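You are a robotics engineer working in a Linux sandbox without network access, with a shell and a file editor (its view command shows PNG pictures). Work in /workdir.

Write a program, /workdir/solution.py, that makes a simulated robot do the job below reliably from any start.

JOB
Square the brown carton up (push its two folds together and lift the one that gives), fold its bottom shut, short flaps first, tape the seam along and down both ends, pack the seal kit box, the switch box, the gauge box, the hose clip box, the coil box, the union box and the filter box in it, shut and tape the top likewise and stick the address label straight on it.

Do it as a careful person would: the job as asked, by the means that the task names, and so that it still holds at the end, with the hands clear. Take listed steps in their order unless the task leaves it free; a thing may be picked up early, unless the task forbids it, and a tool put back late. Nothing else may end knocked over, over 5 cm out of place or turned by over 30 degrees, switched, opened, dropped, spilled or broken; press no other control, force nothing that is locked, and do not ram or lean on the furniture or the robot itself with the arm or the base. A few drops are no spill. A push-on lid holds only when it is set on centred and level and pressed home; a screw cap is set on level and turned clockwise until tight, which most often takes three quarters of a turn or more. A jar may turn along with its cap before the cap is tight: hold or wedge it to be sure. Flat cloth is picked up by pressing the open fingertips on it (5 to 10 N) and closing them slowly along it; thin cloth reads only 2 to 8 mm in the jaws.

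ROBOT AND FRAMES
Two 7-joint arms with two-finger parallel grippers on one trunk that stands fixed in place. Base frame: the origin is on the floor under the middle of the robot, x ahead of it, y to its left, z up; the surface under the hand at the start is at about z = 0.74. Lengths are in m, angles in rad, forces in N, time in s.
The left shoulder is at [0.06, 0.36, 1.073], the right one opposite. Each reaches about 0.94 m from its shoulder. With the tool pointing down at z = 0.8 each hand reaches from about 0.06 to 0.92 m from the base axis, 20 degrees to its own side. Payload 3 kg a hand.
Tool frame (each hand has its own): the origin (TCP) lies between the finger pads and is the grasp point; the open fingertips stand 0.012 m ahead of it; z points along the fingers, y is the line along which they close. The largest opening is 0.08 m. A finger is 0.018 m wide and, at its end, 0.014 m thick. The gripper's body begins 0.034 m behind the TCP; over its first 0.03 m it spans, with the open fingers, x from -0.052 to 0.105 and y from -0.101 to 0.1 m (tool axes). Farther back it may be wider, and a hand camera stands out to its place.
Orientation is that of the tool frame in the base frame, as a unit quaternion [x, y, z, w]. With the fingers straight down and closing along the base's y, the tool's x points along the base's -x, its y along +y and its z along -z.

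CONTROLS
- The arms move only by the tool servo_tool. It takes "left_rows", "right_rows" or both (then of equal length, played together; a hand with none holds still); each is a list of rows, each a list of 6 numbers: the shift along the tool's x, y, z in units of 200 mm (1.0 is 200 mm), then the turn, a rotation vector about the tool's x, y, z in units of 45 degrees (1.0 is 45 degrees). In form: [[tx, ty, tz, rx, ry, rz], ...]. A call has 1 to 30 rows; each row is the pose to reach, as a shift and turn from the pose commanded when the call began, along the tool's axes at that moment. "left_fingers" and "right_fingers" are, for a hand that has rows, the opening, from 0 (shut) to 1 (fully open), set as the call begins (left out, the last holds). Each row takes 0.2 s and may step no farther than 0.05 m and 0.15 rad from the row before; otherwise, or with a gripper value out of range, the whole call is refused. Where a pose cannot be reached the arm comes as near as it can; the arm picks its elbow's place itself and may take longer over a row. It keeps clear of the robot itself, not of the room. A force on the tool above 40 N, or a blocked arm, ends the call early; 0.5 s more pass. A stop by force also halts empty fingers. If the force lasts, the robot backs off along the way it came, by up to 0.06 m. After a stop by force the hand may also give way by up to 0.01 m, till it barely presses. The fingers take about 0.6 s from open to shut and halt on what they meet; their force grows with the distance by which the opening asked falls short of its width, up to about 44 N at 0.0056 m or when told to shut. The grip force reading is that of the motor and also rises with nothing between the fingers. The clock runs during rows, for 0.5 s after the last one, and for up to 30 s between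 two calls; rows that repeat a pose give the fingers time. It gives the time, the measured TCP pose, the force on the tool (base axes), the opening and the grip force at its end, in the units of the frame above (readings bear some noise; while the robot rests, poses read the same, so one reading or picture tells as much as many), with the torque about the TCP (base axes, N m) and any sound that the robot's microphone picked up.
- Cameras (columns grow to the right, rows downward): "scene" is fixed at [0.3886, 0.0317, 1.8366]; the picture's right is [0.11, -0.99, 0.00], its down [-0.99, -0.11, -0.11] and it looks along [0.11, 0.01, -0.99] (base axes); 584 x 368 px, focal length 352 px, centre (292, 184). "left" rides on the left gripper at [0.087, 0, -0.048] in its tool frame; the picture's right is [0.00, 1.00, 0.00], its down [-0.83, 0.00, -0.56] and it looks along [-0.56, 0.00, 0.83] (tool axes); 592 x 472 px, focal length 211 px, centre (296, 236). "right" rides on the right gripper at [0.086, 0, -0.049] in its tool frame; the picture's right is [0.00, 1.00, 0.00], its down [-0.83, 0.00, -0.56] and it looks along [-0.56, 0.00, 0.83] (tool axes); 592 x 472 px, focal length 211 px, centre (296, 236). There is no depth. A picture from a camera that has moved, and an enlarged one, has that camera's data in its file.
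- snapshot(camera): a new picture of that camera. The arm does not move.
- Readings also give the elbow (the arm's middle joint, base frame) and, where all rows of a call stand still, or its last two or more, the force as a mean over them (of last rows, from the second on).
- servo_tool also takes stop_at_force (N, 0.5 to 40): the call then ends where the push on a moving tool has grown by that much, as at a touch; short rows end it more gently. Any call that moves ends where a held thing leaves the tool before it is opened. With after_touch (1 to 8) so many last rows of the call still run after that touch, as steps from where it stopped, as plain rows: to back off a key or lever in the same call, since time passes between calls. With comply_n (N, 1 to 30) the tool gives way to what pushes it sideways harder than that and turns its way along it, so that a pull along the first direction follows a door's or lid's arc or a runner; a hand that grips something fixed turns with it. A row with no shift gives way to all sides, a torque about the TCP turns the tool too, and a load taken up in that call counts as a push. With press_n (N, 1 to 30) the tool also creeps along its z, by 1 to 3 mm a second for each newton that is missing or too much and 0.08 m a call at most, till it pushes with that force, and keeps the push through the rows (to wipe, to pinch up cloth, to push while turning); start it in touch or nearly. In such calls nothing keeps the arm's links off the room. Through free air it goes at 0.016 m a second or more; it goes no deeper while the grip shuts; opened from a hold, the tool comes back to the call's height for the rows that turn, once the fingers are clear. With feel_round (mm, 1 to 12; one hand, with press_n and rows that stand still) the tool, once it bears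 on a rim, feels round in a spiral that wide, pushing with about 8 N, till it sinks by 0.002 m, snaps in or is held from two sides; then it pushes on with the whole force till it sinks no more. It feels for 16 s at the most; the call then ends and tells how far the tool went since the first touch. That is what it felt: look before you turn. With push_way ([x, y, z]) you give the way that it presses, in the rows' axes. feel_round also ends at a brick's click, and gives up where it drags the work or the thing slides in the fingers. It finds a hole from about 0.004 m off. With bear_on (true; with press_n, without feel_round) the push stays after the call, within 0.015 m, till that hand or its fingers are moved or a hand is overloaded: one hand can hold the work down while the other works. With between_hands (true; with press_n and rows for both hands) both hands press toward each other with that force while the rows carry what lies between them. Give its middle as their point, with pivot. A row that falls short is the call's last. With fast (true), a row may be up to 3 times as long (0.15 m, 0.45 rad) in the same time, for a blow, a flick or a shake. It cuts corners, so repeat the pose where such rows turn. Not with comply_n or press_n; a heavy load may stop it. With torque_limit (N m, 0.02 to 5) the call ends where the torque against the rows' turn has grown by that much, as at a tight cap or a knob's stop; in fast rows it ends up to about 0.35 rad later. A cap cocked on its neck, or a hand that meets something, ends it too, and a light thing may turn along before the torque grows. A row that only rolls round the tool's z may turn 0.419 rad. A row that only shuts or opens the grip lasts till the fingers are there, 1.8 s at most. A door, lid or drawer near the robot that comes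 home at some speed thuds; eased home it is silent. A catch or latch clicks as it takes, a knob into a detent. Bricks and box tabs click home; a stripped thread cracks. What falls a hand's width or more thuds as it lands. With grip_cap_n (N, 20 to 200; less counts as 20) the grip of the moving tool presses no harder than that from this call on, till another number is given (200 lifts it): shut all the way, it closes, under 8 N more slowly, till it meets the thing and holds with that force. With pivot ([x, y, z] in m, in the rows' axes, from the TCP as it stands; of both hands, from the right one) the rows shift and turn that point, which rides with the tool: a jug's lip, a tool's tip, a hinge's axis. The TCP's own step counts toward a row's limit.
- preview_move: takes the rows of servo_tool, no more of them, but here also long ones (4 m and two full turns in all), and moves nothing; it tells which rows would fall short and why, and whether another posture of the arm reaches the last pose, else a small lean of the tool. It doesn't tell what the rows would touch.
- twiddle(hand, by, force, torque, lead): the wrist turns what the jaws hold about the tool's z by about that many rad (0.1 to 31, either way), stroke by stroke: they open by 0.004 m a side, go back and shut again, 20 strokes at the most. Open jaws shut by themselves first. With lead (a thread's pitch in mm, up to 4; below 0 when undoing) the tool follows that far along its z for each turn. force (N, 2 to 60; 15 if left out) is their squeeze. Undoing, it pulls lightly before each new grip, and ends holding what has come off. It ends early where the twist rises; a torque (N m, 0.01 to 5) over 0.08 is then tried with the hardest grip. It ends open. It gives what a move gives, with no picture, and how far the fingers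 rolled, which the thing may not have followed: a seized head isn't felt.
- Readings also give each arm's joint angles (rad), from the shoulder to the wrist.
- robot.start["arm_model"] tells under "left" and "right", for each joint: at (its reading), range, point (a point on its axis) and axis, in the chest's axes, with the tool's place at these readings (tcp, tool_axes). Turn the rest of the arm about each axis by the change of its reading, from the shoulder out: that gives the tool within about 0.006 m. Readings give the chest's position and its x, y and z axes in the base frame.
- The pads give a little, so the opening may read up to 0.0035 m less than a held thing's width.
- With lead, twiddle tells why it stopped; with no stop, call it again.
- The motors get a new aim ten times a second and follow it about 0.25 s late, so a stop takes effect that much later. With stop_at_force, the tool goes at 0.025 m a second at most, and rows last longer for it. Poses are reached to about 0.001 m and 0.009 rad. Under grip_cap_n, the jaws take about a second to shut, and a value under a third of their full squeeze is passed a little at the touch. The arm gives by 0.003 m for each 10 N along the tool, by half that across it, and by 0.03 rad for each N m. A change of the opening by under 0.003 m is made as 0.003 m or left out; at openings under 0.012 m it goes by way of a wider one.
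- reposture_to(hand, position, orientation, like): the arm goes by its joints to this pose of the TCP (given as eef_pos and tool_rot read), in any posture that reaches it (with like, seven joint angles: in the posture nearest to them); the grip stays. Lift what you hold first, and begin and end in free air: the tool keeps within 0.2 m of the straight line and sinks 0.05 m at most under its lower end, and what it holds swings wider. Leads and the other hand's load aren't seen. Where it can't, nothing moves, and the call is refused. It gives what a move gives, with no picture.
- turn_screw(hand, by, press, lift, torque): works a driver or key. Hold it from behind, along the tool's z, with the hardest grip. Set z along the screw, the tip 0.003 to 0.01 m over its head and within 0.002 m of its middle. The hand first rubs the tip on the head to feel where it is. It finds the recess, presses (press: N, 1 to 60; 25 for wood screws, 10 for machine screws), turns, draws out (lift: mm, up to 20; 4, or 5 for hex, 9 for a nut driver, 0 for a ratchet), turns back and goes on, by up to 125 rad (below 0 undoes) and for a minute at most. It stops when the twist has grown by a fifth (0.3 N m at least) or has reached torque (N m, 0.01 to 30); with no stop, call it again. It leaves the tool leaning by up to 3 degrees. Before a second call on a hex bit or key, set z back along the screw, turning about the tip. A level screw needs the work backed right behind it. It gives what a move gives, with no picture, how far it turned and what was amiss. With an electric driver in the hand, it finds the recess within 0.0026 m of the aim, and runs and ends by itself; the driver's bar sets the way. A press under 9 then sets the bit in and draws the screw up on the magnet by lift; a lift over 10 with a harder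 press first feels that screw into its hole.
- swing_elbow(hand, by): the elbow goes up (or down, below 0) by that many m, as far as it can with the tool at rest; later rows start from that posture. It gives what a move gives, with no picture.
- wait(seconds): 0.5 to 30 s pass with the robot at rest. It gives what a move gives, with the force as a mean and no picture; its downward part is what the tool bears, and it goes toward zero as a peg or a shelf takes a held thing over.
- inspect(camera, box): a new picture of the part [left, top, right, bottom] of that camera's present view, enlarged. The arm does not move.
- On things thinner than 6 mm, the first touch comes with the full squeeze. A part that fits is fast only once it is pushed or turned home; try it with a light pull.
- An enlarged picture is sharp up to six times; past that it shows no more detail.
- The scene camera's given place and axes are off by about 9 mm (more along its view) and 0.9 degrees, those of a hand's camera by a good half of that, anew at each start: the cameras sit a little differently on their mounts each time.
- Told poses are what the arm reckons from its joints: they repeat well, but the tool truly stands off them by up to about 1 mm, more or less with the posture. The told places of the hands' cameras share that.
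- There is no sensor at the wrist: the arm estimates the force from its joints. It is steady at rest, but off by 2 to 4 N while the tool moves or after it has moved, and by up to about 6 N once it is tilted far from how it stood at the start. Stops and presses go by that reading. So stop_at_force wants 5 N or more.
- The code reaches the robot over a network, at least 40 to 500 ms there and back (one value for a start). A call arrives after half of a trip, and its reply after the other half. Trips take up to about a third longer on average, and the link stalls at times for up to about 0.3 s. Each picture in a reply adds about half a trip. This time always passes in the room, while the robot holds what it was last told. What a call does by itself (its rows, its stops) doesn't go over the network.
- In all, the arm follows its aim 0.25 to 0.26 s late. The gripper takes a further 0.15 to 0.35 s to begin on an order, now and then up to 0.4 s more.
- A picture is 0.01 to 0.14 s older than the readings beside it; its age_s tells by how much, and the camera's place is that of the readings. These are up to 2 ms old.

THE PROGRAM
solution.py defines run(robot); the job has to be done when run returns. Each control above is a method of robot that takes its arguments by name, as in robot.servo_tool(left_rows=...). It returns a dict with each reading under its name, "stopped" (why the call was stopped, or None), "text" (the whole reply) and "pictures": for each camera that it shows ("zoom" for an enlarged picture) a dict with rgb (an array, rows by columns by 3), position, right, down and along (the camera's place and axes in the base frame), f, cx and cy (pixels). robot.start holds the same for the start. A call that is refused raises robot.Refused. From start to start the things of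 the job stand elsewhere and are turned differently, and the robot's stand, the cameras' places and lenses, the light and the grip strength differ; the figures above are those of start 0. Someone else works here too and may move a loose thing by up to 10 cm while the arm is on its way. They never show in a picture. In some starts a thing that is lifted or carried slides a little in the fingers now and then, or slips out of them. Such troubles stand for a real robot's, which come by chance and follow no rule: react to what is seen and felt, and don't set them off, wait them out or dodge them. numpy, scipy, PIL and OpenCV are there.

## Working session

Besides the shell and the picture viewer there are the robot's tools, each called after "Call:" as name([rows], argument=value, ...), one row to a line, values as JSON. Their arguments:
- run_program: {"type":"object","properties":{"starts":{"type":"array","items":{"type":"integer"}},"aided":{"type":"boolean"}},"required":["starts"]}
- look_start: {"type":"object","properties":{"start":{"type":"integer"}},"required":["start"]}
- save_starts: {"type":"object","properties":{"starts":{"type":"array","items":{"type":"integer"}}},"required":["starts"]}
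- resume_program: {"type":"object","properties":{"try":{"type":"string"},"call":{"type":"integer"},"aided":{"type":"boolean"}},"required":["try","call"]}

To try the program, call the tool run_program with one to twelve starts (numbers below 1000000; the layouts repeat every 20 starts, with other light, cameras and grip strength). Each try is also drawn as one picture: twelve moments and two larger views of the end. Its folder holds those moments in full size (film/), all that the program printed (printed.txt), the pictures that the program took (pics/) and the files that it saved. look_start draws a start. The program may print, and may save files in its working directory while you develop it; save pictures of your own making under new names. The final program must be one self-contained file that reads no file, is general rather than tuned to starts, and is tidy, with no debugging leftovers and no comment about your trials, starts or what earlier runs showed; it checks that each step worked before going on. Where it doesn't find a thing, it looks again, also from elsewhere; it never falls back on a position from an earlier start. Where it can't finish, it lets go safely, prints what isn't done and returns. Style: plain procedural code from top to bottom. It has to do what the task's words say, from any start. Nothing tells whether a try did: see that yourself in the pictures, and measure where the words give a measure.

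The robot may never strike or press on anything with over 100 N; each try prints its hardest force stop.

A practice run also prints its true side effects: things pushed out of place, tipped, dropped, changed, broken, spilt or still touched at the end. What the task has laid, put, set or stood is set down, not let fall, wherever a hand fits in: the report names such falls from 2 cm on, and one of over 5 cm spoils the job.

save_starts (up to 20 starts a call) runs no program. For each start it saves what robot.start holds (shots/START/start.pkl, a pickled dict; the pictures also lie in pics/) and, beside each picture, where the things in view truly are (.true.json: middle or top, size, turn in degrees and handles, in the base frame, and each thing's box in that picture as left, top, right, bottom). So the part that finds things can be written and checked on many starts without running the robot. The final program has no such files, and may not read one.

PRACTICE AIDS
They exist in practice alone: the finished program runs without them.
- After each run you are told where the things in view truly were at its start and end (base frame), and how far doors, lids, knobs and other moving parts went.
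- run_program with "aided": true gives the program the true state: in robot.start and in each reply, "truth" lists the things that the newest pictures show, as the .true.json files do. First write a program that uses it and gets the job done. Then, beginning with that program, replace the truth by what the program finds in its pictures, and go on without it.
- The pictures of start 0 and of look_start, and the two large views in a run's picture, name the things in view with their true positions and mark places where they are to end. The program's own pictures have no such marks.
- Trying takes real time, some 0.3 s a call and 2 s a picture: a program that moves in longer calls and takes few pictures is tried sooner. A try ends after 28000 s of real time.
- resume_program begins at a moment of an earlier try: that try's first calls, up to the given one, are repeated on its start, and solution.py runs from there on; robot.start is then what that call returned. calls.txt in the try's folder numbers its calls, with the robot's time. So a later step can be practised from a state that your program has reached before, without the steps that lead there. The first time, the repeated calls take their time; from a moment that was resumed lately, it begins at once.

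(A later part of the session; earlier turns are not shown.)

View /workdir/tmp/m0.png

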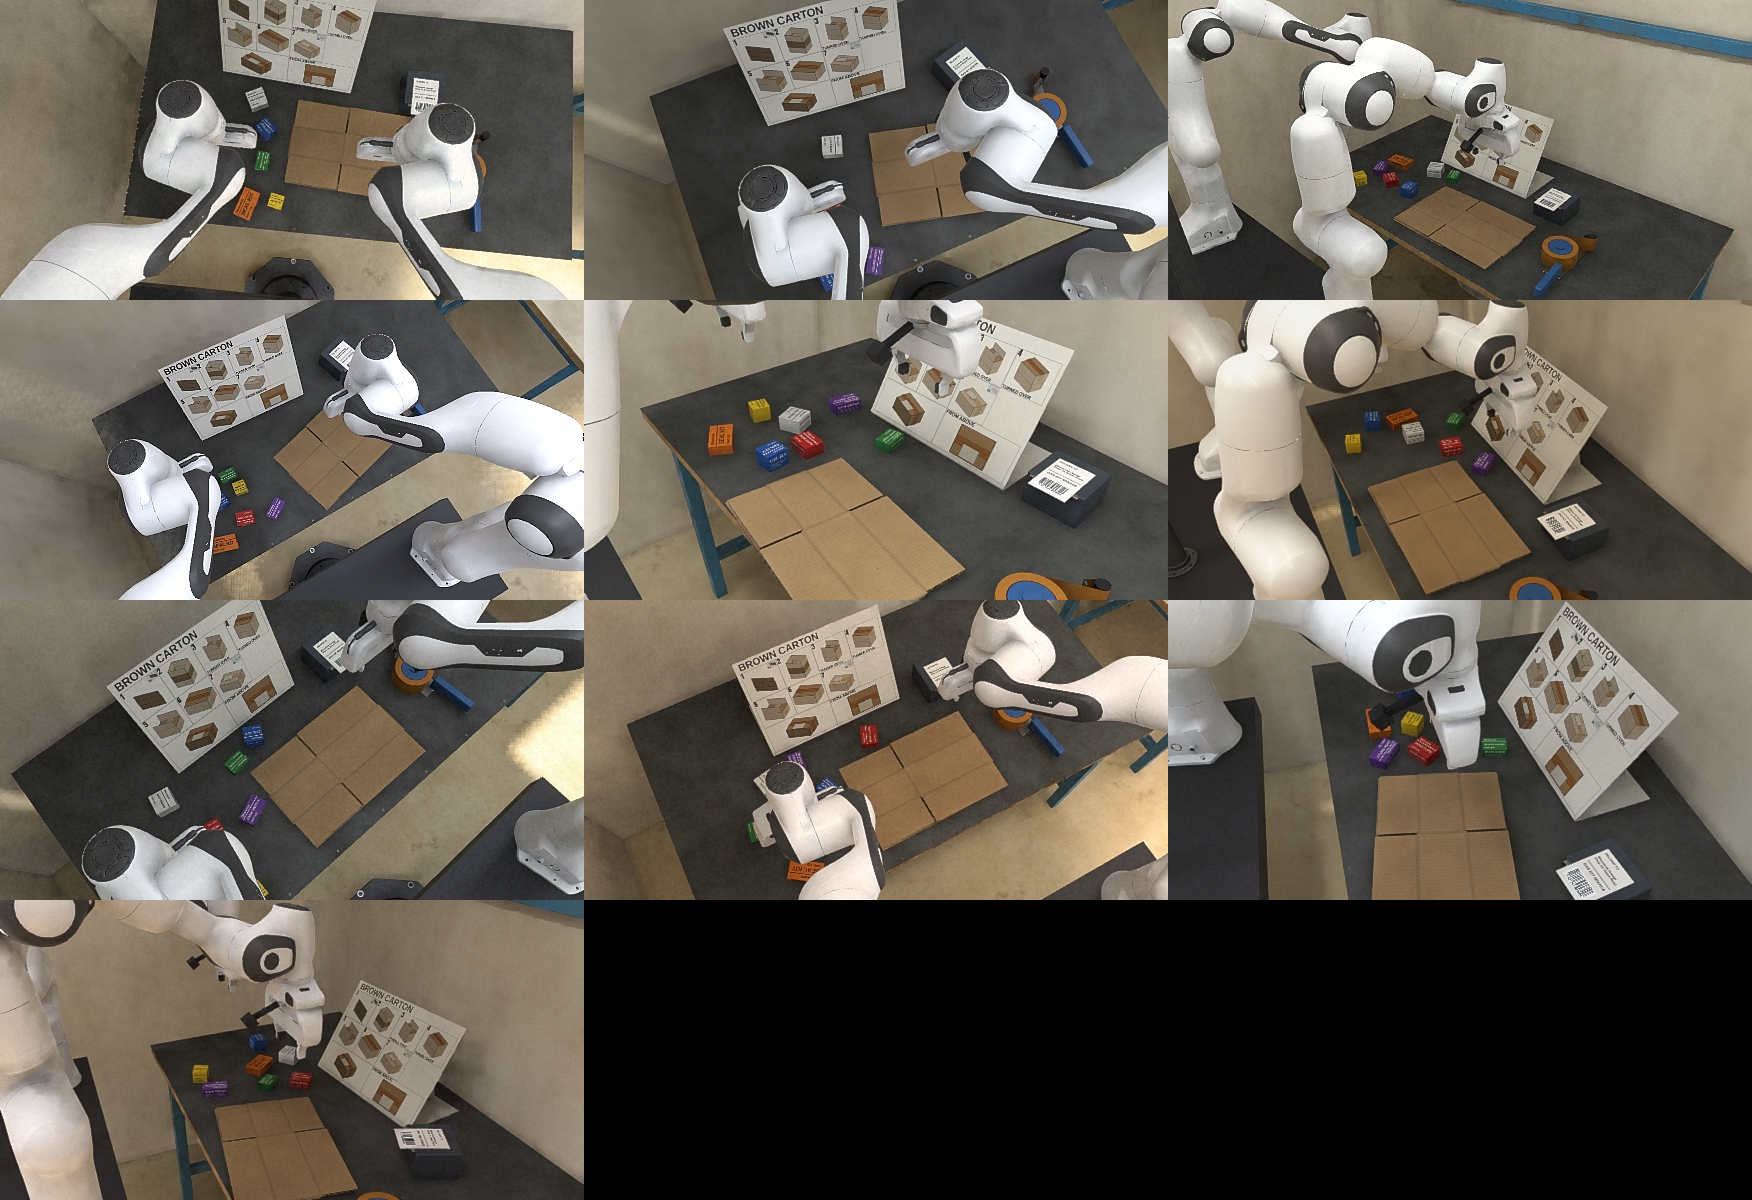

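View /workdir/tmp/m10.png

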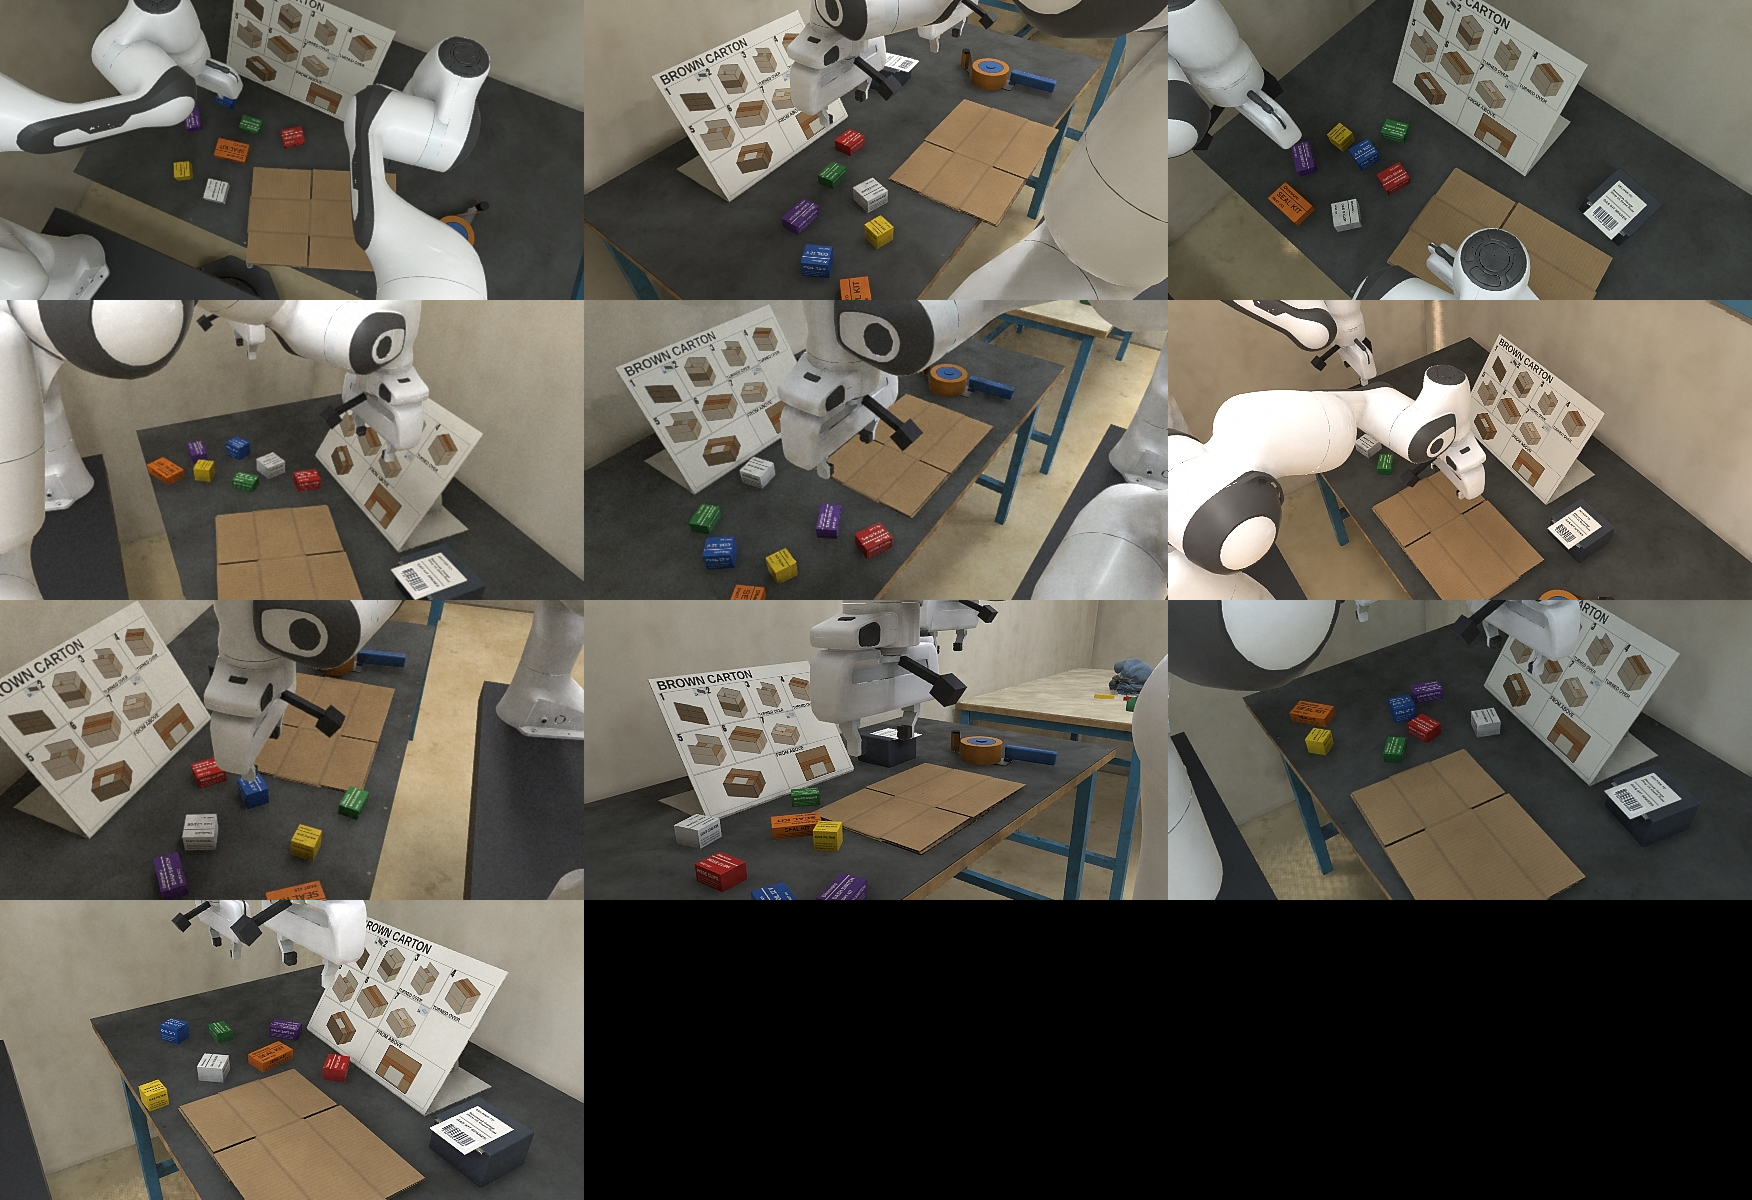

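```bash
cd /workdir; python3 -c "
import json,pickle
names=set()
for i in range(20):
    T={}
    for c in ['scene','left','right']:
        d=json.load(open(f'shots/{i}/pics/000_{c}.true.json'))
        for t in d['things']: T[t['name']]=t
    names|=set(T)
    s=pickle.load(open(f'shots/{i}/start.pkl','rb'))
    print('==',i,'chest',s['chest position'],s['left_eef_pos'],s['right_eef_pos'], 'f',[s['pictures'][c]['f'] for c in ['scene','left','right']],s['pictures']['scene']['position'])
    for n,t in T.items():
        if 'flap' in n or 'wall' in n: continue
        print('   ',n,{k:v for k,v in t.items() if k not in('name','box','tilt','foot_top_z')})
print(names)
" | cut -c1-220 | head -150; python3 -c "
import numpy,scipy,cv2,PIL
print(numpy.__version__,scipy.__version__,cv2.__version__,PIL.__version__)
try:
    import matplotlib; print('mpl',matplotlib.__version__)
except Exception as e: print(e)
try:
    import mujoco; print('mujoco',mujoco.__version__)
except Exception as e: print(e)
"
```

```text
== 0 chest [-0.0001, 0.0, 1.0729] [0.5723, 0.2257, 1.0193] [0.5697, -0.2003, 1.0409] f [351.7, 211.2, 211.2] [0.3886 0.0317 1.8366]
    brown carton {'centre': [0.652, -0.065, 0.742], 'size': [0.24, 0.101, 0.004], 'yaw': -94.0}
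    seal kit box {'centre': [0.443, 0.169, 0.752], 'size': [0.09, 0.052, 0.024], 'yaw': -18.0}
    brown carton inside {'top': [0.607, -0.062, 0.828], 'size': [0.228, 0.158], 'yaw': -94.0}
    switch box {'centre': [0.538, 0.248, 0.754], 'size': [0.072, 0.042, 0.028], 'yaw': -83.0}
    gauge box {'centre': [0.777, 0.175, 0.758], 'size': [0.055, 0.055, 0.036], 'yaw': -63.0}
    hose clip box {'centre': [0.668, 0.28, 0.755], 'size': [0.06, 0.048, 0.03], 'yaw': 91.0}
    coil box {'centre': [0.683, 0.135, 0.76], 'size': [0.052, 0.046, 0.04], 'yaw': -132.0}
    union box {'centre': [0.581, 0.135, 0.753], 'size': [0.058, 0.04, 0.026], 'yaw': 176.0}
    filter box {'centre': [0.459, 0.08, 0.759], 'size': [0.042, 0.042, 0.038], 'yaw': -101.0}
    address label {'centre': [0.816, -0.339, 0.815], 'size': [0.076, 0.114, 0.0], 'yaw': -92.0}
== 1 chest [0.0001, 0.0, 1.073] [0.4733, 0.2739, 1.0015] [0.48, -0.0697, 1.0208] f [386.7, 211.2, 211.2] [0.3205 0.1592 1.8064]
    brown carton {'centre': [0.503, -0.036, 0.742], 'size': [0.24, 0.101, 0.004], 'yaw': -105.0}
    seal kit box {'centre': [0.502, 0.355, 0.752], 'size': [0.09, 0.052, 0.024], 'yaw': 0.0}
    brown carton inside {'top': [0.46, -0.024, 0.828], 'size': [0.228, 0.158], 'yaw': -105.0}
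    switch box {'centre': [0.323, 0.167, 0.754], 'size': [0.072, 0.042, 0.028], 'yaw': 148.0}
    gauge box {'centre': [0.664, 0.155, 0.758], 'size': [0.055, 0.055, 0.036], 'yaw': 162.0}
    hose clip box {'centre': [0.496, 0.222, 0.755], 'size': [0.06, 0.048, 0.03], 'yaw': -80.0}
    coil box {'centre': [0.328, 0.295, 0.76], 'size': [0.052, 0.046, 0.04], 'yaw': -174.0}
    union box {'centre': [0.6, 0.339, 0.753], 'size': [0.058, 0.04, 0.026], 'yaw': -118.0}
    filter box {'centre': [0.402, 0.265, 0.759], 'size': [0.042, 0.042, 0.038], 'yaw': -173.0}
    address label {'centre': [0.707, -0.284, 0.815], 'size': [0.076, 0.114, 0.0], 'yaw': -75.0}
== 2 chest [0.0, 0.0, 1.0728] [0.6429, 0.2459, 1.0693] [0.5898, -0.3598, 1.0593] f [505.5, 211.2, 211.2] [-0.4124 -1.1301  1.7671]
    brown carton {'centre': [0.61, -0.165, 0.742], 'size': [0.24, 0.101, 0.004], 'yaw': -90.0}
    seal kit box {'centre': [0.75, 0.207, 0.752], 'size': [0.09, 0.052, 0.024], 'yaw': 98.0}
    brown carton inside {'top': [0.565, -0.165, 0.828], 'size': [0.228, 0.158], 'yaw': -90.0}
    switch box {'centre': [0.662, 0.228, 0.754], 'size': [0.072, 0.042, 0.028], 'yaw': 31.0}
    gauge box {'centre': [0.791, 0.05, 0.758], 'size': [0.055, 0.055, 0.036], 'yaw': -62.0}
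    hose clip box {'centre': [0.628, 0.133, 0.755], 'size': [0.06, 0.048, 0.03], 'yaw': -119.0}
    coil box {'centre': [0.621, 0.024, 0.76], 'size': [0.052, 0.046, 0.04], 'yaw': 15.0}
    union box {'centre': [0.802, -0.033, 0.753], 'size': [0.058, 0.04, 0.026], 'yaw': -156.0}
    filter box {'centre': [0.555, 0.226, 0.759], 'size': [0.042, 0.042, 0.038], 'yaw': -21.0}
    address label {'centre': [0.84, -0.45, 0.815], 'size': [0.076, 0.114, 0.0], 'yaw': -90.0}
    blue tape gun {'centre': [0.629, -0.603, 0.769], 'size': [0.307, 0.125, 0.058], 'yaw': 5.0, 'handles': [[0.537, -0.628, 0.769]]}
== 3 chest [0.0001, -0.0, 1.073] [0.5746, 0.2461, 1.0486] [0.5623, -0.2952, 0.9848] f [320.5, 211.2, 211.2] [0.2881 0.0623 1.8713]
    brown carton {'centre': [0.5, -0.174, 0.742], 'size': [0.24, 0.101, 0.004], 'yaw': -75.0}
    seal kit box {'centre': [0.415, 0.274, 0.752], 'size': [0.09, 0.052, 0.024], 'yaw': -107.0}
    brown carton inside {'top': [0.457, -0.185, 0.828], 'size': [0.228, 0.158], 'yaw': -75.0}
    switch box {'centre': [0.432, 0.058, 0.754], 'size': [0.072, 0.042, 0.028], 'yaw': -55.0}
    gauge box {'centre': [0.643, 0.316, 0.758], 'size': [0.055, 0.055, 0.036], 'yaw': -11.0}
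    hose clip box {'centre': [0.456, 0.167, 0.755], 'size': [0.06, 0.048, 0.03], 'yaw': 72.0}
    coil box {'centre': [0.549, 0.216, 0.76], 'size': [0.052, 0.046, 0.04], 'yaw': 95.0}
    union box {'centre': [0.622, 0.149, 0.753], 'size': [0.058, 0.04, 0.026], 'yaw': 87.0}
    filter box {'centre': [0.56, 0.132, 0.759], 'size': [0.042, 0.042, 0.038], 'yaw': 83.0}
    address label {'centre': [0.778, -0.44, 0.815], 'size': [0.076, 0.114, 0.0], 'yaw': -74.0}
== 4 chest [0.0001, -0.0001, 1.073] [0.5104, 0.2352, 1.0318] [0.6646, -0.1229, 1.0215] f [505.5, 211.2, 211.2] [ 0.1216 -0.6794  1.4112]
    brown carton {'centre': [0.5, -0.016, 0.742], 'size': [0.24, 0.101, 0.004], 'yaw': -95.0}
    seal kit box {'centre': [0.465, 0.316, 0.752], 'size': [0.09, 0.052, 0.024], 'yaw': 63.0}
    brown carton inside {'top': [0.456, -0.012, 0.828], 'size': [0.228, 0.158], 'yaw': -95.0}
    switch box {'centre': [0.785, 0.271, 0.754], 'size': [0.072, 0.042, 0.028], 'yaw': 169.0}
    gauge box {'centre': [0.638, 0.275, 0.758], 'size': [0.055, 0.055, 0.036], 'yaw': -153.0}
    hose clip box {'centre': [0.606, 0.169, 0.755], 'size': [0.06, 0.048, 0.03], 'yaw': -90.0}
    coil box {'centre': [0.518, 0.173, 0.76], 'size': [0.052, 0.046, 0.04], 'yaw': -174.0}
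    union box {'centre': [0.765, 0.069, 0.753], 'size': [0.058, 0.04, 0.026], 'yaw': -164.0}
    filter box {'centre': [0.593, 0.367, 0.759], 'size': [0.042, 0.042, 0.038], 'yaw': -102.0}
    address label {'centre': [0.875, -0.305, 0.815], 'size': [0.076, 0.114, 0.0], 'yaw': -85.0}
== 5 chest [-0.0, 0.0001, 1.073] [0.4407, 0.2651, 1.0038] [0.6108, -0.155, 1.0033] f [505.5, 211.2, 211.2] [ 0.0864 -0.9777  1.6642]
    brown carton {'centre': [0.46, -0.065, 0.742], 'size': [0.24, 0.101, 0.004], 'yaw': -90.0}
    seal kit box {'centre': [0.53, 0.313, 0.752], 'size': [0.09, 0.052, 0.024], 'yaw': 8.0}
    brown carton inside {'top': [0.415, -0.065, 0.828], 'size': [0.228, 0.158], 'yaw': -90.0}
    switch box {'centre': [0.654, -0.008, 0.754], 'size': [0.072, 0.042, 0.028], 'yaw': 39.0}
    gauge box {'centre': [0.53, 0.219, 0.758], 'size': [0.055, 0.055, 0.036], 'yaw': 173.0}
    hose clip box {'centre': [0.605, 0.105, 0.755], 'size': [0.06, 0.048, 0.03], 'yaw': -10.0}
    coil box {'centre': [0.437, 0.332, 0.76], 'size': [0.052, 0.046, 0.04], 'yaw': -108.0}
    union box {'centre': [0.675, 0.224, 0.753], 'size': [0.058, 0.04, 0.026], 'yaw': 45.0}
    filter box {'centre': [0.347, 0.246, 0.759], 'size': [0.042, 0.042, 0.038], 'yaw': 71.0}
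    address label {'centre': [0.69, -0.35, 0.815], 'size': [0.076, 0.114, 0.0], 'yaw': -90.0}
    leaflet {'centre': [0.819, -0.01, 0.873], 'size': [0.42, 0.193, 0.265], 'yaw': -90.0}
== 6 chest [0.0, -0.0, 1.0732] [0.5476, 0.3775, 1.0068] [0.6137, -0.216, 1.0804] f [404.0, 211.2, 211.2] [0.3432 0.2551 1.7984]
    brown carton {'centre': [0.56, -0.015, 0.742], 'size': [0.24, 0.101, 0.004], 'yaw': -90.0}
    seal kit box {'centre': [0.486, 0.382, 0.752], 'size': [0.09, 0.052, 0.024], 'yaw': 154.0}
    brown carton inside {'top': [0.515, -0.015, 0.828], 'size': [0.228, 0.158], 'yaw': -90.0}
    switch box {'centre': [0.606, 0.164, 0.754], 'size': [0.072, 0.042, 0.028], 'yaw': -69.0}
    gauge box {'centre': [0.777, 0.327, 0.758], 'size': [0.055, 0.055, 0.036], 'yaw': 170.0}
    hose clip box {'centre': [0.631, 0.281, 0.755], 'size': [0.06, 0.048, 0.03], 'yaw': 81.0}
    coil box {'centre': [0.767, 0.029, 0.76], 'size': [0.052, 0.046, 0.04], 'yaw': 60.0}
    union box {'centre': [0.738, 0.112, 0.753], 'size': [0.058, 0.04, 0.026], 'yaw': 97.0}
    filter box {'centre': [0.439, 0.289, 0.759], 'size': [0.042, 0.042, 0.038], 'yaw': 90.0}
    address label {'centre': [0.79, -0.3, 0.815], 'size': [0.076, 0.114, 0.0], 'yaw': -90.0}
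    label feeder {'centre': [0.816, -0.3, 0.777], 'size': [0.12, 0.118, 0.075], 'yaw': -90.0}
    blue tape gun {'centre': [0.579, -0.453, 0.769], 'size': [0.307, 0.125, 0.058], 'yaw': 5.0, 'handles': [[0.487, -0.478, 0.769]]}
== 7 chest [-0.0001, -0.0, 1.0731] [0.553, 0.3164, 0.9899] [0.6608, -0.1925, 1.0391] f [505.5, 211.2, 211.2] [0.1777 0.3403 2.0899]
    brown carton {'centre': [0.61, 0.035, 0.742], 'size': [0.24, 0.101, 0.004], 'yaw': -90.0}
    seal kit box {'centre': [0.517, 0.361, 0.752], 'size': [0.09, 0.052, 0.024], 'yaw': 54.0}
    brown carton inside {'top': [0.565, 0.035, 0.828], 'size': [0.228, 0.158], 'yaw': -90.0}
    switch box {'centre': [0.808, 0.252, 0.754], 'size': [0.072, 0.042, 0.028], 'yaw': 173.0}
    gauge box {'centre': [0.794, 0.349, 0.758], 'size': [0.055, 0.055, 0.036], 'yaw': 11.0}
    hose clip box {'centre': [0.794, 0.027, 0.755], 'size': [0.06, 0.048, 0.03], 'yaw': -22.0}
    coil box {'centre': [0.695, 0.207, 0.76], 'size': [0.052, 0.046, 0.04], 'yaw': -157.0}
    union box {'centre': [0.68, 0.434, 0.753], 'size': [0.058, 0.04, 0.026], 'yaw': 171.0}
    filter box {'centre': [0.552, 0.209, 0.759], 'size': [0.042, 0.042, 0.038], 'yaw': -67.0}
    address label {'centre': [0.84, -0.25, 0.815], 'size': [0.076, 0.114, 0.0], 'yaw': -90.0}
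    blue tape gun {'centre': [0.629, -0.403, 0.769], 'size': [0.307, 0.125, 0.058], 'yaw': 5.0, 'handles': [[0.537, -0.428, 0.769]]}
    label feeder {'centre': [0.866, -0.25, 0.777], 'size': [0.12, 0.118, 0.075], 'yaw': -90.0}
== 8 chest [-0.0001, -0.0, 1.0729] [0.5176, 0.3185, 1.0475] [0.5244, -0.0986, 1.0403] f [465.7, 211.2, 211.2] [ 0.3798 -0.6069  1.5492]
    brown carton {'centre': [0.537, -0.027, 0.742], 'size': [0.24, 0.101, 0.004], 'yaw': -102.0}
    seal kit box {'centre': [0.461, 0.292, 0.752], 'size': [0.09, 0.052, 0.024], 'yaw': -93.0}
    brown carton inside {'top': [0.493, -0.017, 0.828], 'size': [0.228, 0.158], 'yaw': -102.0}
    switch box {'centre': [0.456, 0.179, 0.754], 'size': [0.072, 0.042, 0.028], 'yaw': -129.0}
    gauge box {'centre': [0.656, 0.237, 0.758], 'size': [0.055, 0.055, 0.036], 'yaw': 117.0}
    hose clip box {'centre': [0.547, 0.16, 0.755], 'size': [0.06, 0.048, 0.03], 'yaw': -55.0}
    coil box {'centre': [0.556, 0.396, 0.76], 'size': [0.052, 0.046, 0.04], 'yaw': -80.0}
    union box {'centre': [0.713, 0.131, 0.753], 'size': [0.058, 0.04, 0.026], 'yaw': -15.0}
    filter box {'centre': [0.542, 0.257, 0.759], 'size': [0.042, 0.042, 0.038], 'yaw': -127.0}
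    address label {'centre': [0.751, -0.283, 0.815], 'size': [0.076, 0.114, 0.0], 'yaw': -82.0}
== 9 chest [-0.0, 0.0002, 1.073] [0.5601, 0.2032, 1.0367] [0.5489, -0.2447, 1.049] f [505.5, 211.2, 211.2] [ 0.119  -1.1367  1.5449]
    brown carton {'centre': [0.557, -0.121, 0.742], 'size': [0.24, 0.101, 0.004], 'yaw': -101.0}
    seal kit box {'centre': [0.653, 0.191, 0.752], 'size': [0.09, 0.052, 0.024], 'yaw': 39.0}
    brown carton inside {'top': [0.513, -0.112, 0.828], 'size': [0.228, 0.158], 'yaw': -101.0}
    switch box {'centre': [0.478, 0.105, 0.754], 'size': [0.072, 0.042, 0.028], 'yaw': 164.0}
    gauge box {'centre': [0.766, 0.204, 0.758], 'size': [0.055, 0.055, 0.036], 'yaw': 38.0}
    hose clip box {'centre': [0.727, 0.046, 0.755], 'size': [0.06, 0.048, 0.03], 'yaw': -37.0}
    coil box {'centre': [0.704, 0.328, 0.76], 'size': [0.052, 0.046, 0.04], 'yaw': -95.0}
    union box {'centre': [0.633, 0.076, 0.753], 'size': [0.058, 0.04, 0.026], 'yaw': 42.0}
    filter box {'centre': [0.462, 0.199, 0.759], 'size': [0.042, 0.042, 0.038], 'yaw': 154.0}
    address label {'centre': [0.821, -0.4, 0.815], 'size': [0.076, 0.114, 0.0], 'yaw': -115.0}
== 10 chest [-0.0001, 0.0001, 1.073] [0.5444, 0.1539, 1.056] [0.6055, -0.2803, 1.0879] f [397.2, 211.2, 211.2] [ 0.2541 -0.1753  1.8501]
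    brown carton {'centre': [0.399, -0.126, 0.742], 'size': [0.24, 0.101, 0.004], 'yaw': -70.0}
    seal kit box {'centre': [0.504, 0.106, 0.752], 'size': [0.09, 0.052, 0.024], 'yaw': 100.0}
    brown carton inside {'top': [0.358, -0.141, 0.828], 'size': [0.228, 0.158], 'yaw': -70.0}
    switch box {'centre': [0.55, 0.254, 0.754], 'size': [0.072, 0.042, 0.028], 'yaw': 35.0}
    gauge box {'centre': [0.38, 0.094, 0.758], 'size': [0.055, 0.055, 0.036], 'yaw': -170.0}
    hose clip box {'centre': [0.609, -0.038, 0.755], 'size': [0.06, 0.048, 0.03], 'yaw': -54.0}
    coil box {'centre': [0.645, 0.188, 0.76], 'size': [0.052, 0.046, 0.04], 'yaw': -86.0}
    union box {'centre': [0.596, 0.089, 0.753], 'size': [0.058, 0.04, 0.026], 'yaw': 96.0}
    filter box {'centre': [0.395, 0.205, 0.759], 'size': [0.042, 0.042, 0.038], 'yaw': -151.0}
    address label {'centre': [0.798, -0.362, 0.815], 'size': [0.076, 0.114, 0.0], 'yaw': -125.0}
    leaflet {'centre': [0.822, 0.022, 0.873], 'size': [0.42, 0.193, 0.265], 'yaw': -93.0}
    label feeder {'centre': [0.819, -0.376, 0.777], 'size': [0.12, 0.118, 0.075], 'yaw': -125.0}
== 11 chest [-0.0, 0.0001, 1.0729] [0.4843, 0.1703, 1.0335] [0.4994, -0.2088, 1.0088] f [466.0, 211.2, 211.2] [0.032  0.6893 1.4654]
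    brown carton {'centre': [0.37, -0.113, 0.742], 'size': [0.24, 0.101, 0.004], 'yaw': -87.0}
    seal kit box {'centre': [0.348, 0.323, 0.752], 'size': [0.09, 0.052, 0.024], 'yaw': -45.0}
    brown carton inside {'top': [0.325, -0.115, 0.828], 'size': [0.228, 0.158], 'yaw': -87.0}
    switch box {'centre': [0.574, 0.227, 0.754], 'size': [0.072, 0.042, 0.028], 'yaw': 92.0}
    gauge box {'centre': [0.492, 0.09, 0.758], 'size': [0.055, 0.055, 0.036], 'yaw': 74.0}
    hose clip box {'centre': [0.652, -0.037, 0.755], 'size': [0.06, 0.048, 0.03], 'yaw': 90.0}
    coil box {'centre': [0.461, 0.299, 0.76], 'size': [0.052, 0.046, 0.04], 'yaw': 30.0}
    union box {'centre': [0.608, 0.084, 0.753], 'size': [0.058, 0.04, 0.026], 'yaw': -85.0}
    filter box {'centre': [0.412, 0.169, 0.759], 'size': [0.042, 0.042, 0.038], 'yaw': -16.0}
    address label {'centre': [0.737, -0.365, 0.815], 'size': [0.076, 0.114, 0.0], 'yaw': -82.0}
== 12 chest [-0.0, -0.0, 1.073] [0.5354, 0.2357, 1.0608] [0.5497, -0.2309, 0.9832] f [465.7, 211.2, 211.2] [ 0.4301 -0.2753  1.7439]
    brown carton {'centre': [0.673, -0.098, 0.742], 'size': [0.24, 0.101, 0.004], 'yaw': -83.0}
    seal kit box {'centre': [0.482, 0.257, 0.752], 'size': [0.09, 0.052, 0.024], 'yaw': -90.0}
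    brown carton inside {'top': [0.629, -0.103, 0.828], 'size': [0.228, 0.158], 'yaw': -83.0}
    switch box {'centre': [0.578, 0.32, 0.754], 'size': [0.072, 0.042, 0.028], 'yaw': -121.0}
    gauge box {'centre': [0.542, 0.139, 0.758], 'size': [0.055, 0.055, 0.036], 'yaw': -127.0}
    hose clip box {'centre': [0.675, 0.122, 0.755], 'size': [0.06, 0.048, 0.03], 'yaw': 163.0}
    coil box {'centre': [0.675, 0.215, 0.76], 'size': [0.052, 0.046, 0.04], 'yaw': 165.0}
    union box {'centre': [0.771, 0.207, 0.753], 'size': [0.058, 0.04, 0.026], 'yaw': 114.0}
    filter box {'centre': [0.673, 0.291, 0.759], 'size': [0.042, 0.042, 0.038], 'yaw': 1.0}
2.3.5 1.16.1 4.12.0 12.3.0
No module named 'matplotlib'
mujoco 3.10.0
```

```bash
cd /workdir; python3 -c "
import json,pickle
names=set()
for i in range(20):
    T={}
    for c in ['scene','left','right']:
        d=json.load(open(f'shots/{i}/pics/000_{c}.true.json'))
        for t in d['things']: T[t['name']]=t
    names|=set(T)
    out=f'{i:2d} '
    for n in ['brown carton','address label','blue tape gun','leaflet','label feeder']:
        t=T.get(n)
        out+=f' | {n[:8]} '+(f\"{t['centre'][:2]} {t['yaw']}\" if t else '-')
    print(out)
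    print('       ', ' '.join(f\"{n[:5]}({T[n]['centre'][0]:.2f},{T[n]['centre'][1]:.2f})\" for n in T if n.endswith('box')))
print(names)
"
```

```text
 0  | brown ca [0.652, -0.065] -94.0 | address  [0.816, -0.339] -92.0 | blue tap - | leaflet - | label fe -
        seal (0.44,0.17) switc(0.54,0.25) gauge(0.78,0.17) hose (0.67,0.28) coil (0.68,0.14) union(0.58,0.14) filte(0.46,0.08)
 1  | brown ca [0.503, -0.036] -105.0 | address  [0.707, -0.284] -75.0 | blue tap - | leaflet - | label fe -
        seal (0.50,0.35) switc(0.32,0.17) gauge(0.66,0.15) hose (0.50,0.22) coil (0.33,0.29) union(0.60,0.34) filte(0.40,0.27)
 2  | brown ca [0.61, -0.165] -90.0 | address  [0.84, -0.45] -90.0 | blue tap [0.629, -0.603] 5.0 | leaflet - | label fe -
        seal (0.75,0.21) switc(0.66,0.23) gauge(0.79,0.05) hose (0.63,0.13) coil (0.62,0.02) union(0.80,-0.03) filte(0.56,0.23)
 3  | brown ca [0.5, -0.174] -75.0 | address  [0.778, -0.44] -74.0 | blue tap - | leaflet - | label fe -
        seal (0.41,0.27) switc(0.43,0.06) gauge(0.64,0.32) hose (0.46,0.17) coil (0.55,0.22) union(0.62,0.15) filte(0.56,0.13)
 4  | brown ca [0.5, -0.016] -95.0 | address  [0.875, -0.305] -85.0 | blue tap - | leaflet - | label fe -
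        seal (0.47,0.32) switc(0.79,0.27) gauge(0.64,0.28) hose (0.61,0.17) coil (0.52,0.17) union(0.77,0.07) filte(0.59,0.37)
 5  | brown ca [0.46, -0.065] -90.0 | address  [0.69, -0.35] -90.0 | blue tap - | leaflet [0.819, -0.01] -90.0 | label fe -
        seal (0.53,0.31) switc(0.65,-0.01) gauge(0.53,0.22) hose (0.60,0.10) coil (0.44,0.33) union(0.68,0.22) filte(0.35,0.25)
 6  | brown ca [0.56, -0.015] -90.0 | address  [0.79, -0.3] -90.0 | blue tap [0.579, -0.453] 5.0 | leaflet - | label fe [0.816, -0.3] -90.0
        seal (0.49,0.38) switc(0.61,0.16) gauge(0.78,0.33) hose (0.63,0.28) coil (0.77,0.03) union(0.74,0.11) filte(0.44,0.29)
 7  | brown ca [0.61, 0.035] -90.0 | address  [0.84, -0.25] -90.0 | blue tap [0.629, -0.403] 5.0 | leaflet - | label fe [0.866, -0.25] -90.0
        seal (0.52,0.36) switc(0.81,0.25) gauge(0.79,0.35) hose (0.79,0.03) coil (0.69,0.21) union(0.68,0.43) filte(0.55,0.21)
 8  | brown ca [0.537, -0.027] -102.0 | address  [0.751, -0.283] -82.0 | blue tap - | leaflet - | label fe -
        seal (0.46,0.29) switc(0.46,0.18) gauge(0.66,0.24) hose (0.55,0.16) coil (0.56,0.40) union(0.71,0.13) filte(0.54,0.26)
 9  | brown ca [0.557, -0.121] -101.0 | address  [0.821, -0.4] -115.0 | blue tap - | leaflet - | label fe -
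        seal (0.65,0.19) switc(0.48,0.10) gauge(0.77,0.20) hose (0.73,0.05) coil (0.70,0.33) union(0.63,0.08) filte(0.46,0.20)
10  | brown ca [0.399, -0.126] -70.0 | address  [0.798, -0.362] -125.0 | blue tap - | leaflet [0.822, 0.022] -93.0 | label fe [0.819, -0.376] -125.0
        seal (0.50,0.11) switc(0.55,0.25) gauge(0.38,0.09) hose (0.61,-0.04) coil (0.65,0.19) union(0.60,0.09) filte(0.40,0.20)
11  | brown ca [0.37, -0.113] -87.0 | address  [0.737, -0.365] -82.0 | blue tap - | leaflet - | label fe -
        seal (0.35,0.32) switc(0.57,0.23) gauge(0.49,0.09) hose (0.65,-0.04) coil (0.46,0.30) union(0.61,0.08) filte(0.41,0.17)
12  | brown ca [0.673, -0.098] -83.0 | address  [0.909, -0.309] -98.0 | blue tap - | leaflet - | label fe -
        seal (0.48,0.26) switc(0.58,0.32) gauge(0.54,0.14) hose (0.68,0.12) coil (0.68,0.21) union(0.77,0.21) filte(0.67,0.29)
13  | brown ca [0.492, -0.05] -104.0 | address  [0.69, -0.3] -90.0 | blue tap - | leaflet [0.819, 0.04] -90.0 | label fe [0.716, -0.3] -90.0
        seal (0.31,0.32) switc(0.41,0.38) gauge(0.58,0.23) hose (0.64,0.13) coil (0.52,0.34) union(0.49,0.19) filte(0.41,0.27)
14  | brown ca [0.553, 0.011] -91.0 | address  [0.914, -0.21] -103.0 | blue tap [0.579, -0.403] 5.0 | leaflet - | label fe -
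        seal (0.54,0.50) switc(0.55,0.25) gauge(0.78,0.23) hose (0.44,0.24) coil (0.66,0.44) union(0.76,0.39) filte(0.55,0.39)
15  | brown ca [0.56, -0.115] -90.0 | address  [0.79, -0.4] -90.0 | blue tap - | leaflet - | label fe -
        seal (0.44,0.27) switc(0.67,0.28) gauge(0.53,0.21) hose (0.72,0.11) coil (0.74,0.20) union(0.53,0.11) filte(0.74,0.02)
16  | brown ca [0.52, -0.071] -90.0 | address  [0.745, -0.258] -104.0 | blue tap - | leaflet - | label fe -
        seal (0.43,0.34) switc(0.65,0.35) gauge(0.64,0.25) hose (0.70,0.09) coil (0.59,0.12) union(0.39,0.08) filte(0.45,0.21)
17  | brown ca [0.61, 0.035] -90.0 | address  [0.84, -0.25] -90.0 | blue tap [0.629, -0.403] 5.0 | leaflet - | label fe -
        seal (0.71,0.22) switc(0.47,0.34) gauge(0.82,0.35) hose (0.67,0.41) coil (0.52,0.43) union(0.81,0.11) filte(0.62,0.22)
18  | brown ca [0.5, -0.057] -96.0 | address  [0.781, -0.317] -102.0 | blue tap - | leaflet - | label fe -
        seal (0.43,0.36) switc(0.70,0.27) gauge(0.73,0.08) hose (0.61,0.15) coil (0.61,0.24) union(0.52,0.13) filte(0.40,0.25)
19  | brown ca [0.56, -0.115] -90.0 | address  [0.79, -0.4] -90.0 | blue tap - | leaflet - | label fe -
        seal (0.67,0.07) switc(0.76,0.15) gauge(0.54,0.08) hose (0.77,-0.05) coil (0.53,0.28) union(0.62,0.23) filte(0.39,0.05)
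{'brown carton back wall', 'brown carton left top flap', 'brown carton right bottom flap', 'hose clip box', 'gauge box', 'address label', 'brown carton right top flap', 'brown carton front bottom flap', 'brown carton back top flap', 'brown carton front top flap', 'brown carton', 'brown carton back bottom flap', 'leaflet', 'coil box', 'seal kit box', 'blue tape gun', 'filter box', 'brown carton right wall', 'brown carton inside', 'label feeder', 'union box', 'switch box', 'brown carton left wall', 'brown carton left bottom flap'}
```

Call:
look_start(start=17)

```text
t: 0.0
left_eef_pos: [0.4276, 0.3069, 0.9814]
left_tool_rot: [0.0, 1.0, 0.0, -0.001]
left_ft_force: [0.0, 0.0, 0.0]
left_wrist_torque: [0.0, 0.0, 0.0]
left_gripper_width: 0.08
left_grasp_force: 0.0
left_joint angles: [0.066, -0.41, 0.082, 2.747, 0.045, 0.805, 0.11]
left_elbow: [0.0089, 0.357, 1.3959]
right_eef_pos: [0.6402, -0.1685, 1.0497]
right_tool_rot: [-0.003, 1.0, 0.0, 0.001]
right_ft_force: [0.0, 0.0, 0.0]
right_wrist_torque: [0.0, 0.0, 0.0]
right_gripper_width: 0.08
right_grasp_force: 0.0
right_joint angles: [0.244, 0.206, 0.08, 1.857, -0.019, 1.077, 0.328]
right_elbow: [0.199, -0.318, 1.365]
chest position: [-0.0, -0.0001, 1.0731]
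chest axes: [[1.0, 0.0, 0.0], [0.0, 1.0, 0.0], [0.0, 0.0, 1.0]]
pictures: runs/002_start17/pics/000_scene.png, runs/002_start17/pics/000_right.png, runs/002_start17/pics/000_left.png
```

View /workdir/runs/002_start17/pics/000_scene.png

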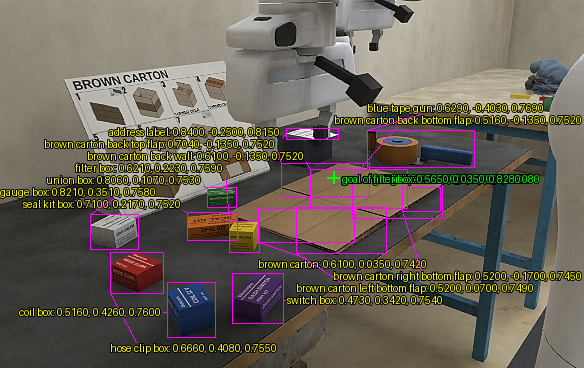

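View /workdir/runs/002_start17/pics/000_right.png

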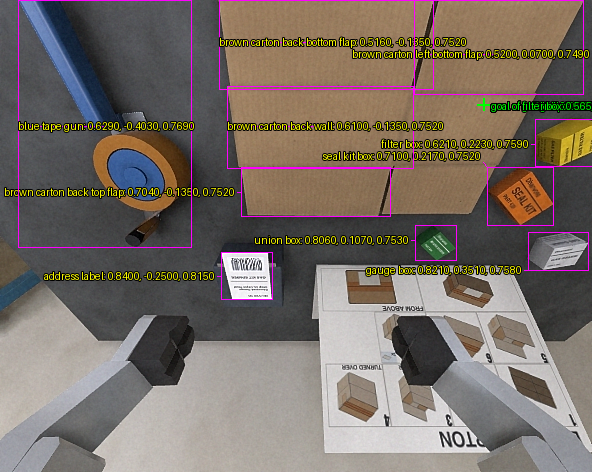

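```bash
cd /workdir; mkdir -p dev; cat > dev/lib0.py <<'EOF'
import numpy as np, cv2, json, pickle, time
from scipy.spatial.transform import Rotation as Rot
from PIL import Image

A = np.array
def unit(v):
    v = A(v, float); return v / np.linalg.norm(v)
def rot(axis, deg):
    return Rot.from_rotvec(unit(axis) * np.radians(deg)).as_matrix()
def frame(z, y):
    z = unit(z); y = A(y, float); y = unit(y - z * (y @ z))
    return np.column_stack([np.cross(y, z), y, z])
DOWN = frame([0, 0, -1], [0, 1, 0])
S = {}
def note(r):
    S['r'] = r
    return r
def pose(h):
    r = S['r']
    return A(r[h + '_eef_pos'], float), Rot.from_quat(r[h + '_tool_rot']).as_matrix()
def begin(robot):
    S['robot'] = robot; note(robot.start)
    S['cmd'] = {h: pose(h) for h in ('left', 'right')}
def interp(p0, R0, p1, R1, n):
    w = Rot.from_matrix(R0.T @ R1).as_rotvec()
    return [(p0 + (p1 - p0) * k / n, R0 @ Rot.from_rotvec(w * k / n).as_matrix()) for k in range(1, n + 1)]
def play(paths, fingers=None, **kw):
    n = max(len(v) for v in paths.values())
    for i in range(0, n, 30):
        args = dict(kw)
        for h, path in paths.items():
            path = path + [path[-1]] * (n - len(path))
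            p0, R0 = S['cmd'][h]
            part = path[i:i + 30]
            args[h + '_rows'] = [list(map(float, np.r_[R0.T @ (p - p0) / 0.2, Rot.from_matrix(R0.T @ R).as_rotvec() / (np.pi / 4)])) for p, R in part]
            if fingers and h in fingers and i == 0:
                args[h + '_fingers'] = float(fingers[h] / 0.08)
        r = note(S['robot'].servo_tool(**args))
        for h, path in paths.items():
            want = (path + [path[-1]] * (n - len(path)))[i:i + 30][-1]
            p, R = pose(h)
            err = np.linalg.norm(p - want[0]); ang = np.linalg.norm(Rot.from_matrix(R.T @ want[1]).as_rotvec())
            if r['stopped'] or err > 0.015 or ang > 0.08:
                S['cmd'][h] = (p, R)
                print('  off', h, r['stopped'], np.round(p - want[0], 4), round(ang, 3))
            else:
                S['cmd'][h] = want
        if r['stopped']: break
    return r
def move(goals, fingers=None, step=0.04, turn=0.13, **kw):
    n = 1
    G = {}
    for h, (p, R) in goals.items():
        p0, R0 = S['cmd'][h]
        p = p0 if p is None else A(p, float); R = R0 if R is None else R
        G[h] = (p, R)
        n = max(n, int(np.ceil(np.linalg.norm(p - p0) / step)), int(np.ceil(np.linalg.norm(Rot.from_matrix(R0.T @ R).as_rotvec()) / turn)))
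    return play({h: interp(*S['cmd'][h], *G[h], n) for h in G}, fingers, **kw)
def go(h, p=None, R=None, w=None, **kw):
    return move({h: (p, R)}, None if w is None else {h: w}, **kw)
def repost(h, p, R, like=None):
    kw = {} if like is None else dict(like=[float(x) for x in like])
    r = note(S['robot'].reposture_to(hand=h, position=[float(x) for x in p], orientation=[float(x) for x in Rot.from_matrix(R).as_quat()], **kw))
    S['cmd'][h] = pose(h)
    return r
def snap(cam, name=None):
    r = S['robot'].snapshot(camera=cam)
    pic = r['pictures'][cam]
    if name:
        Image.fromarray(pic['rgb']).save(name + '.png'); pickle.dump(dict(pic=pic, truth=r.get('truth')), open(name + '.pkl', 'wb'))
    return pic
def zoom(cam, box, name):
    r = S['robot'].inspect(camera=cam, box=[int(x) for x in box])
    pic = r['pictures']['zoom']
    Image.fromarray(pic['rgb']).save(name + '.png'); pickle.dump(dict(pic=pic, truth=r.get('truth')), open(name + '.pkl', 'wb'))
    return pic
def project(pic, P):
    d = A(P, float) - pic['position']
    z = d @ pic['along']
    return np.stack([pic['cx'] + pic['f'] * (d @ pic['right']) / z, pic['cy'] + pic['f'] * (d @ pic['down']) / z], -1)
def zoom_at(cam, pic, P, half, name):
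    u, v = project(pic, P); H, W = pic['rgb'].shape[:2]
    return zoom(cam, [max(0, u - half), max(0, v - half * .8), min(W, u + half), min(H, v + half * .8)], name)
def show(tag=''):
    r = S['r']
    print(tag, 't=%.1f' % r['t'], 'stop:', r['stopped'])
    for h in ('left', 'right'):
        print('   ', h, r[h + '_eef_pos'], 'F', r[h + '_ft_force'], 'T', r[h + '_wrist_torque'], 'w', r[h + '_gripper_width'], 'g', r[h + '_grasp_force'], 'q', r[h + '_joint angles'])
EOF
cat > dev/p1.py <<'EOF'
def run(robot):
    begin(robot)
    print(robot.start.keys())
    print(robot.start.get('truth'))
    # leaflet
    R = rot([0,1,0], -15) @ DOWN
    r = move({'left': ([0.70, 0.04, 1.03], R), 'right': ([0.6,-0.45,0.98], DOWN)})
    print(r['text']); print(r.keys())
    pic = snap('left', 'leaf')
    zoom('left', [150,100,300,220], 'leaf1')
    zoom('left', [290,100,440,220], 'leaf2')
    zoom('left', [150,200,300,320], 'leaf3')
    zoom('left', [290,200,440,320], 'leaf4')
    pic = snap('right', 'gun0')
    go('right', [0.58,-0.45,0.92], rot([0,1,0], 25) @ DOWN)
    pic = snap('right', 'gun1')
    zoom_at('right', pic, [0.66,-0.44,0.77], 80, 'gun2')
    go('right', [0.66,-0.30,0.88], DOWN)
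    pic = snap('right', 'lab0')
    zoom_at('right', pic, [0.79,-0.30,0.81], 100, 'lab1')
    show()
    print(S['r'].get('truth'))
EOF
cat dev/lib0.py dev/p1.py > solution.py
```

```text
(no output)
```

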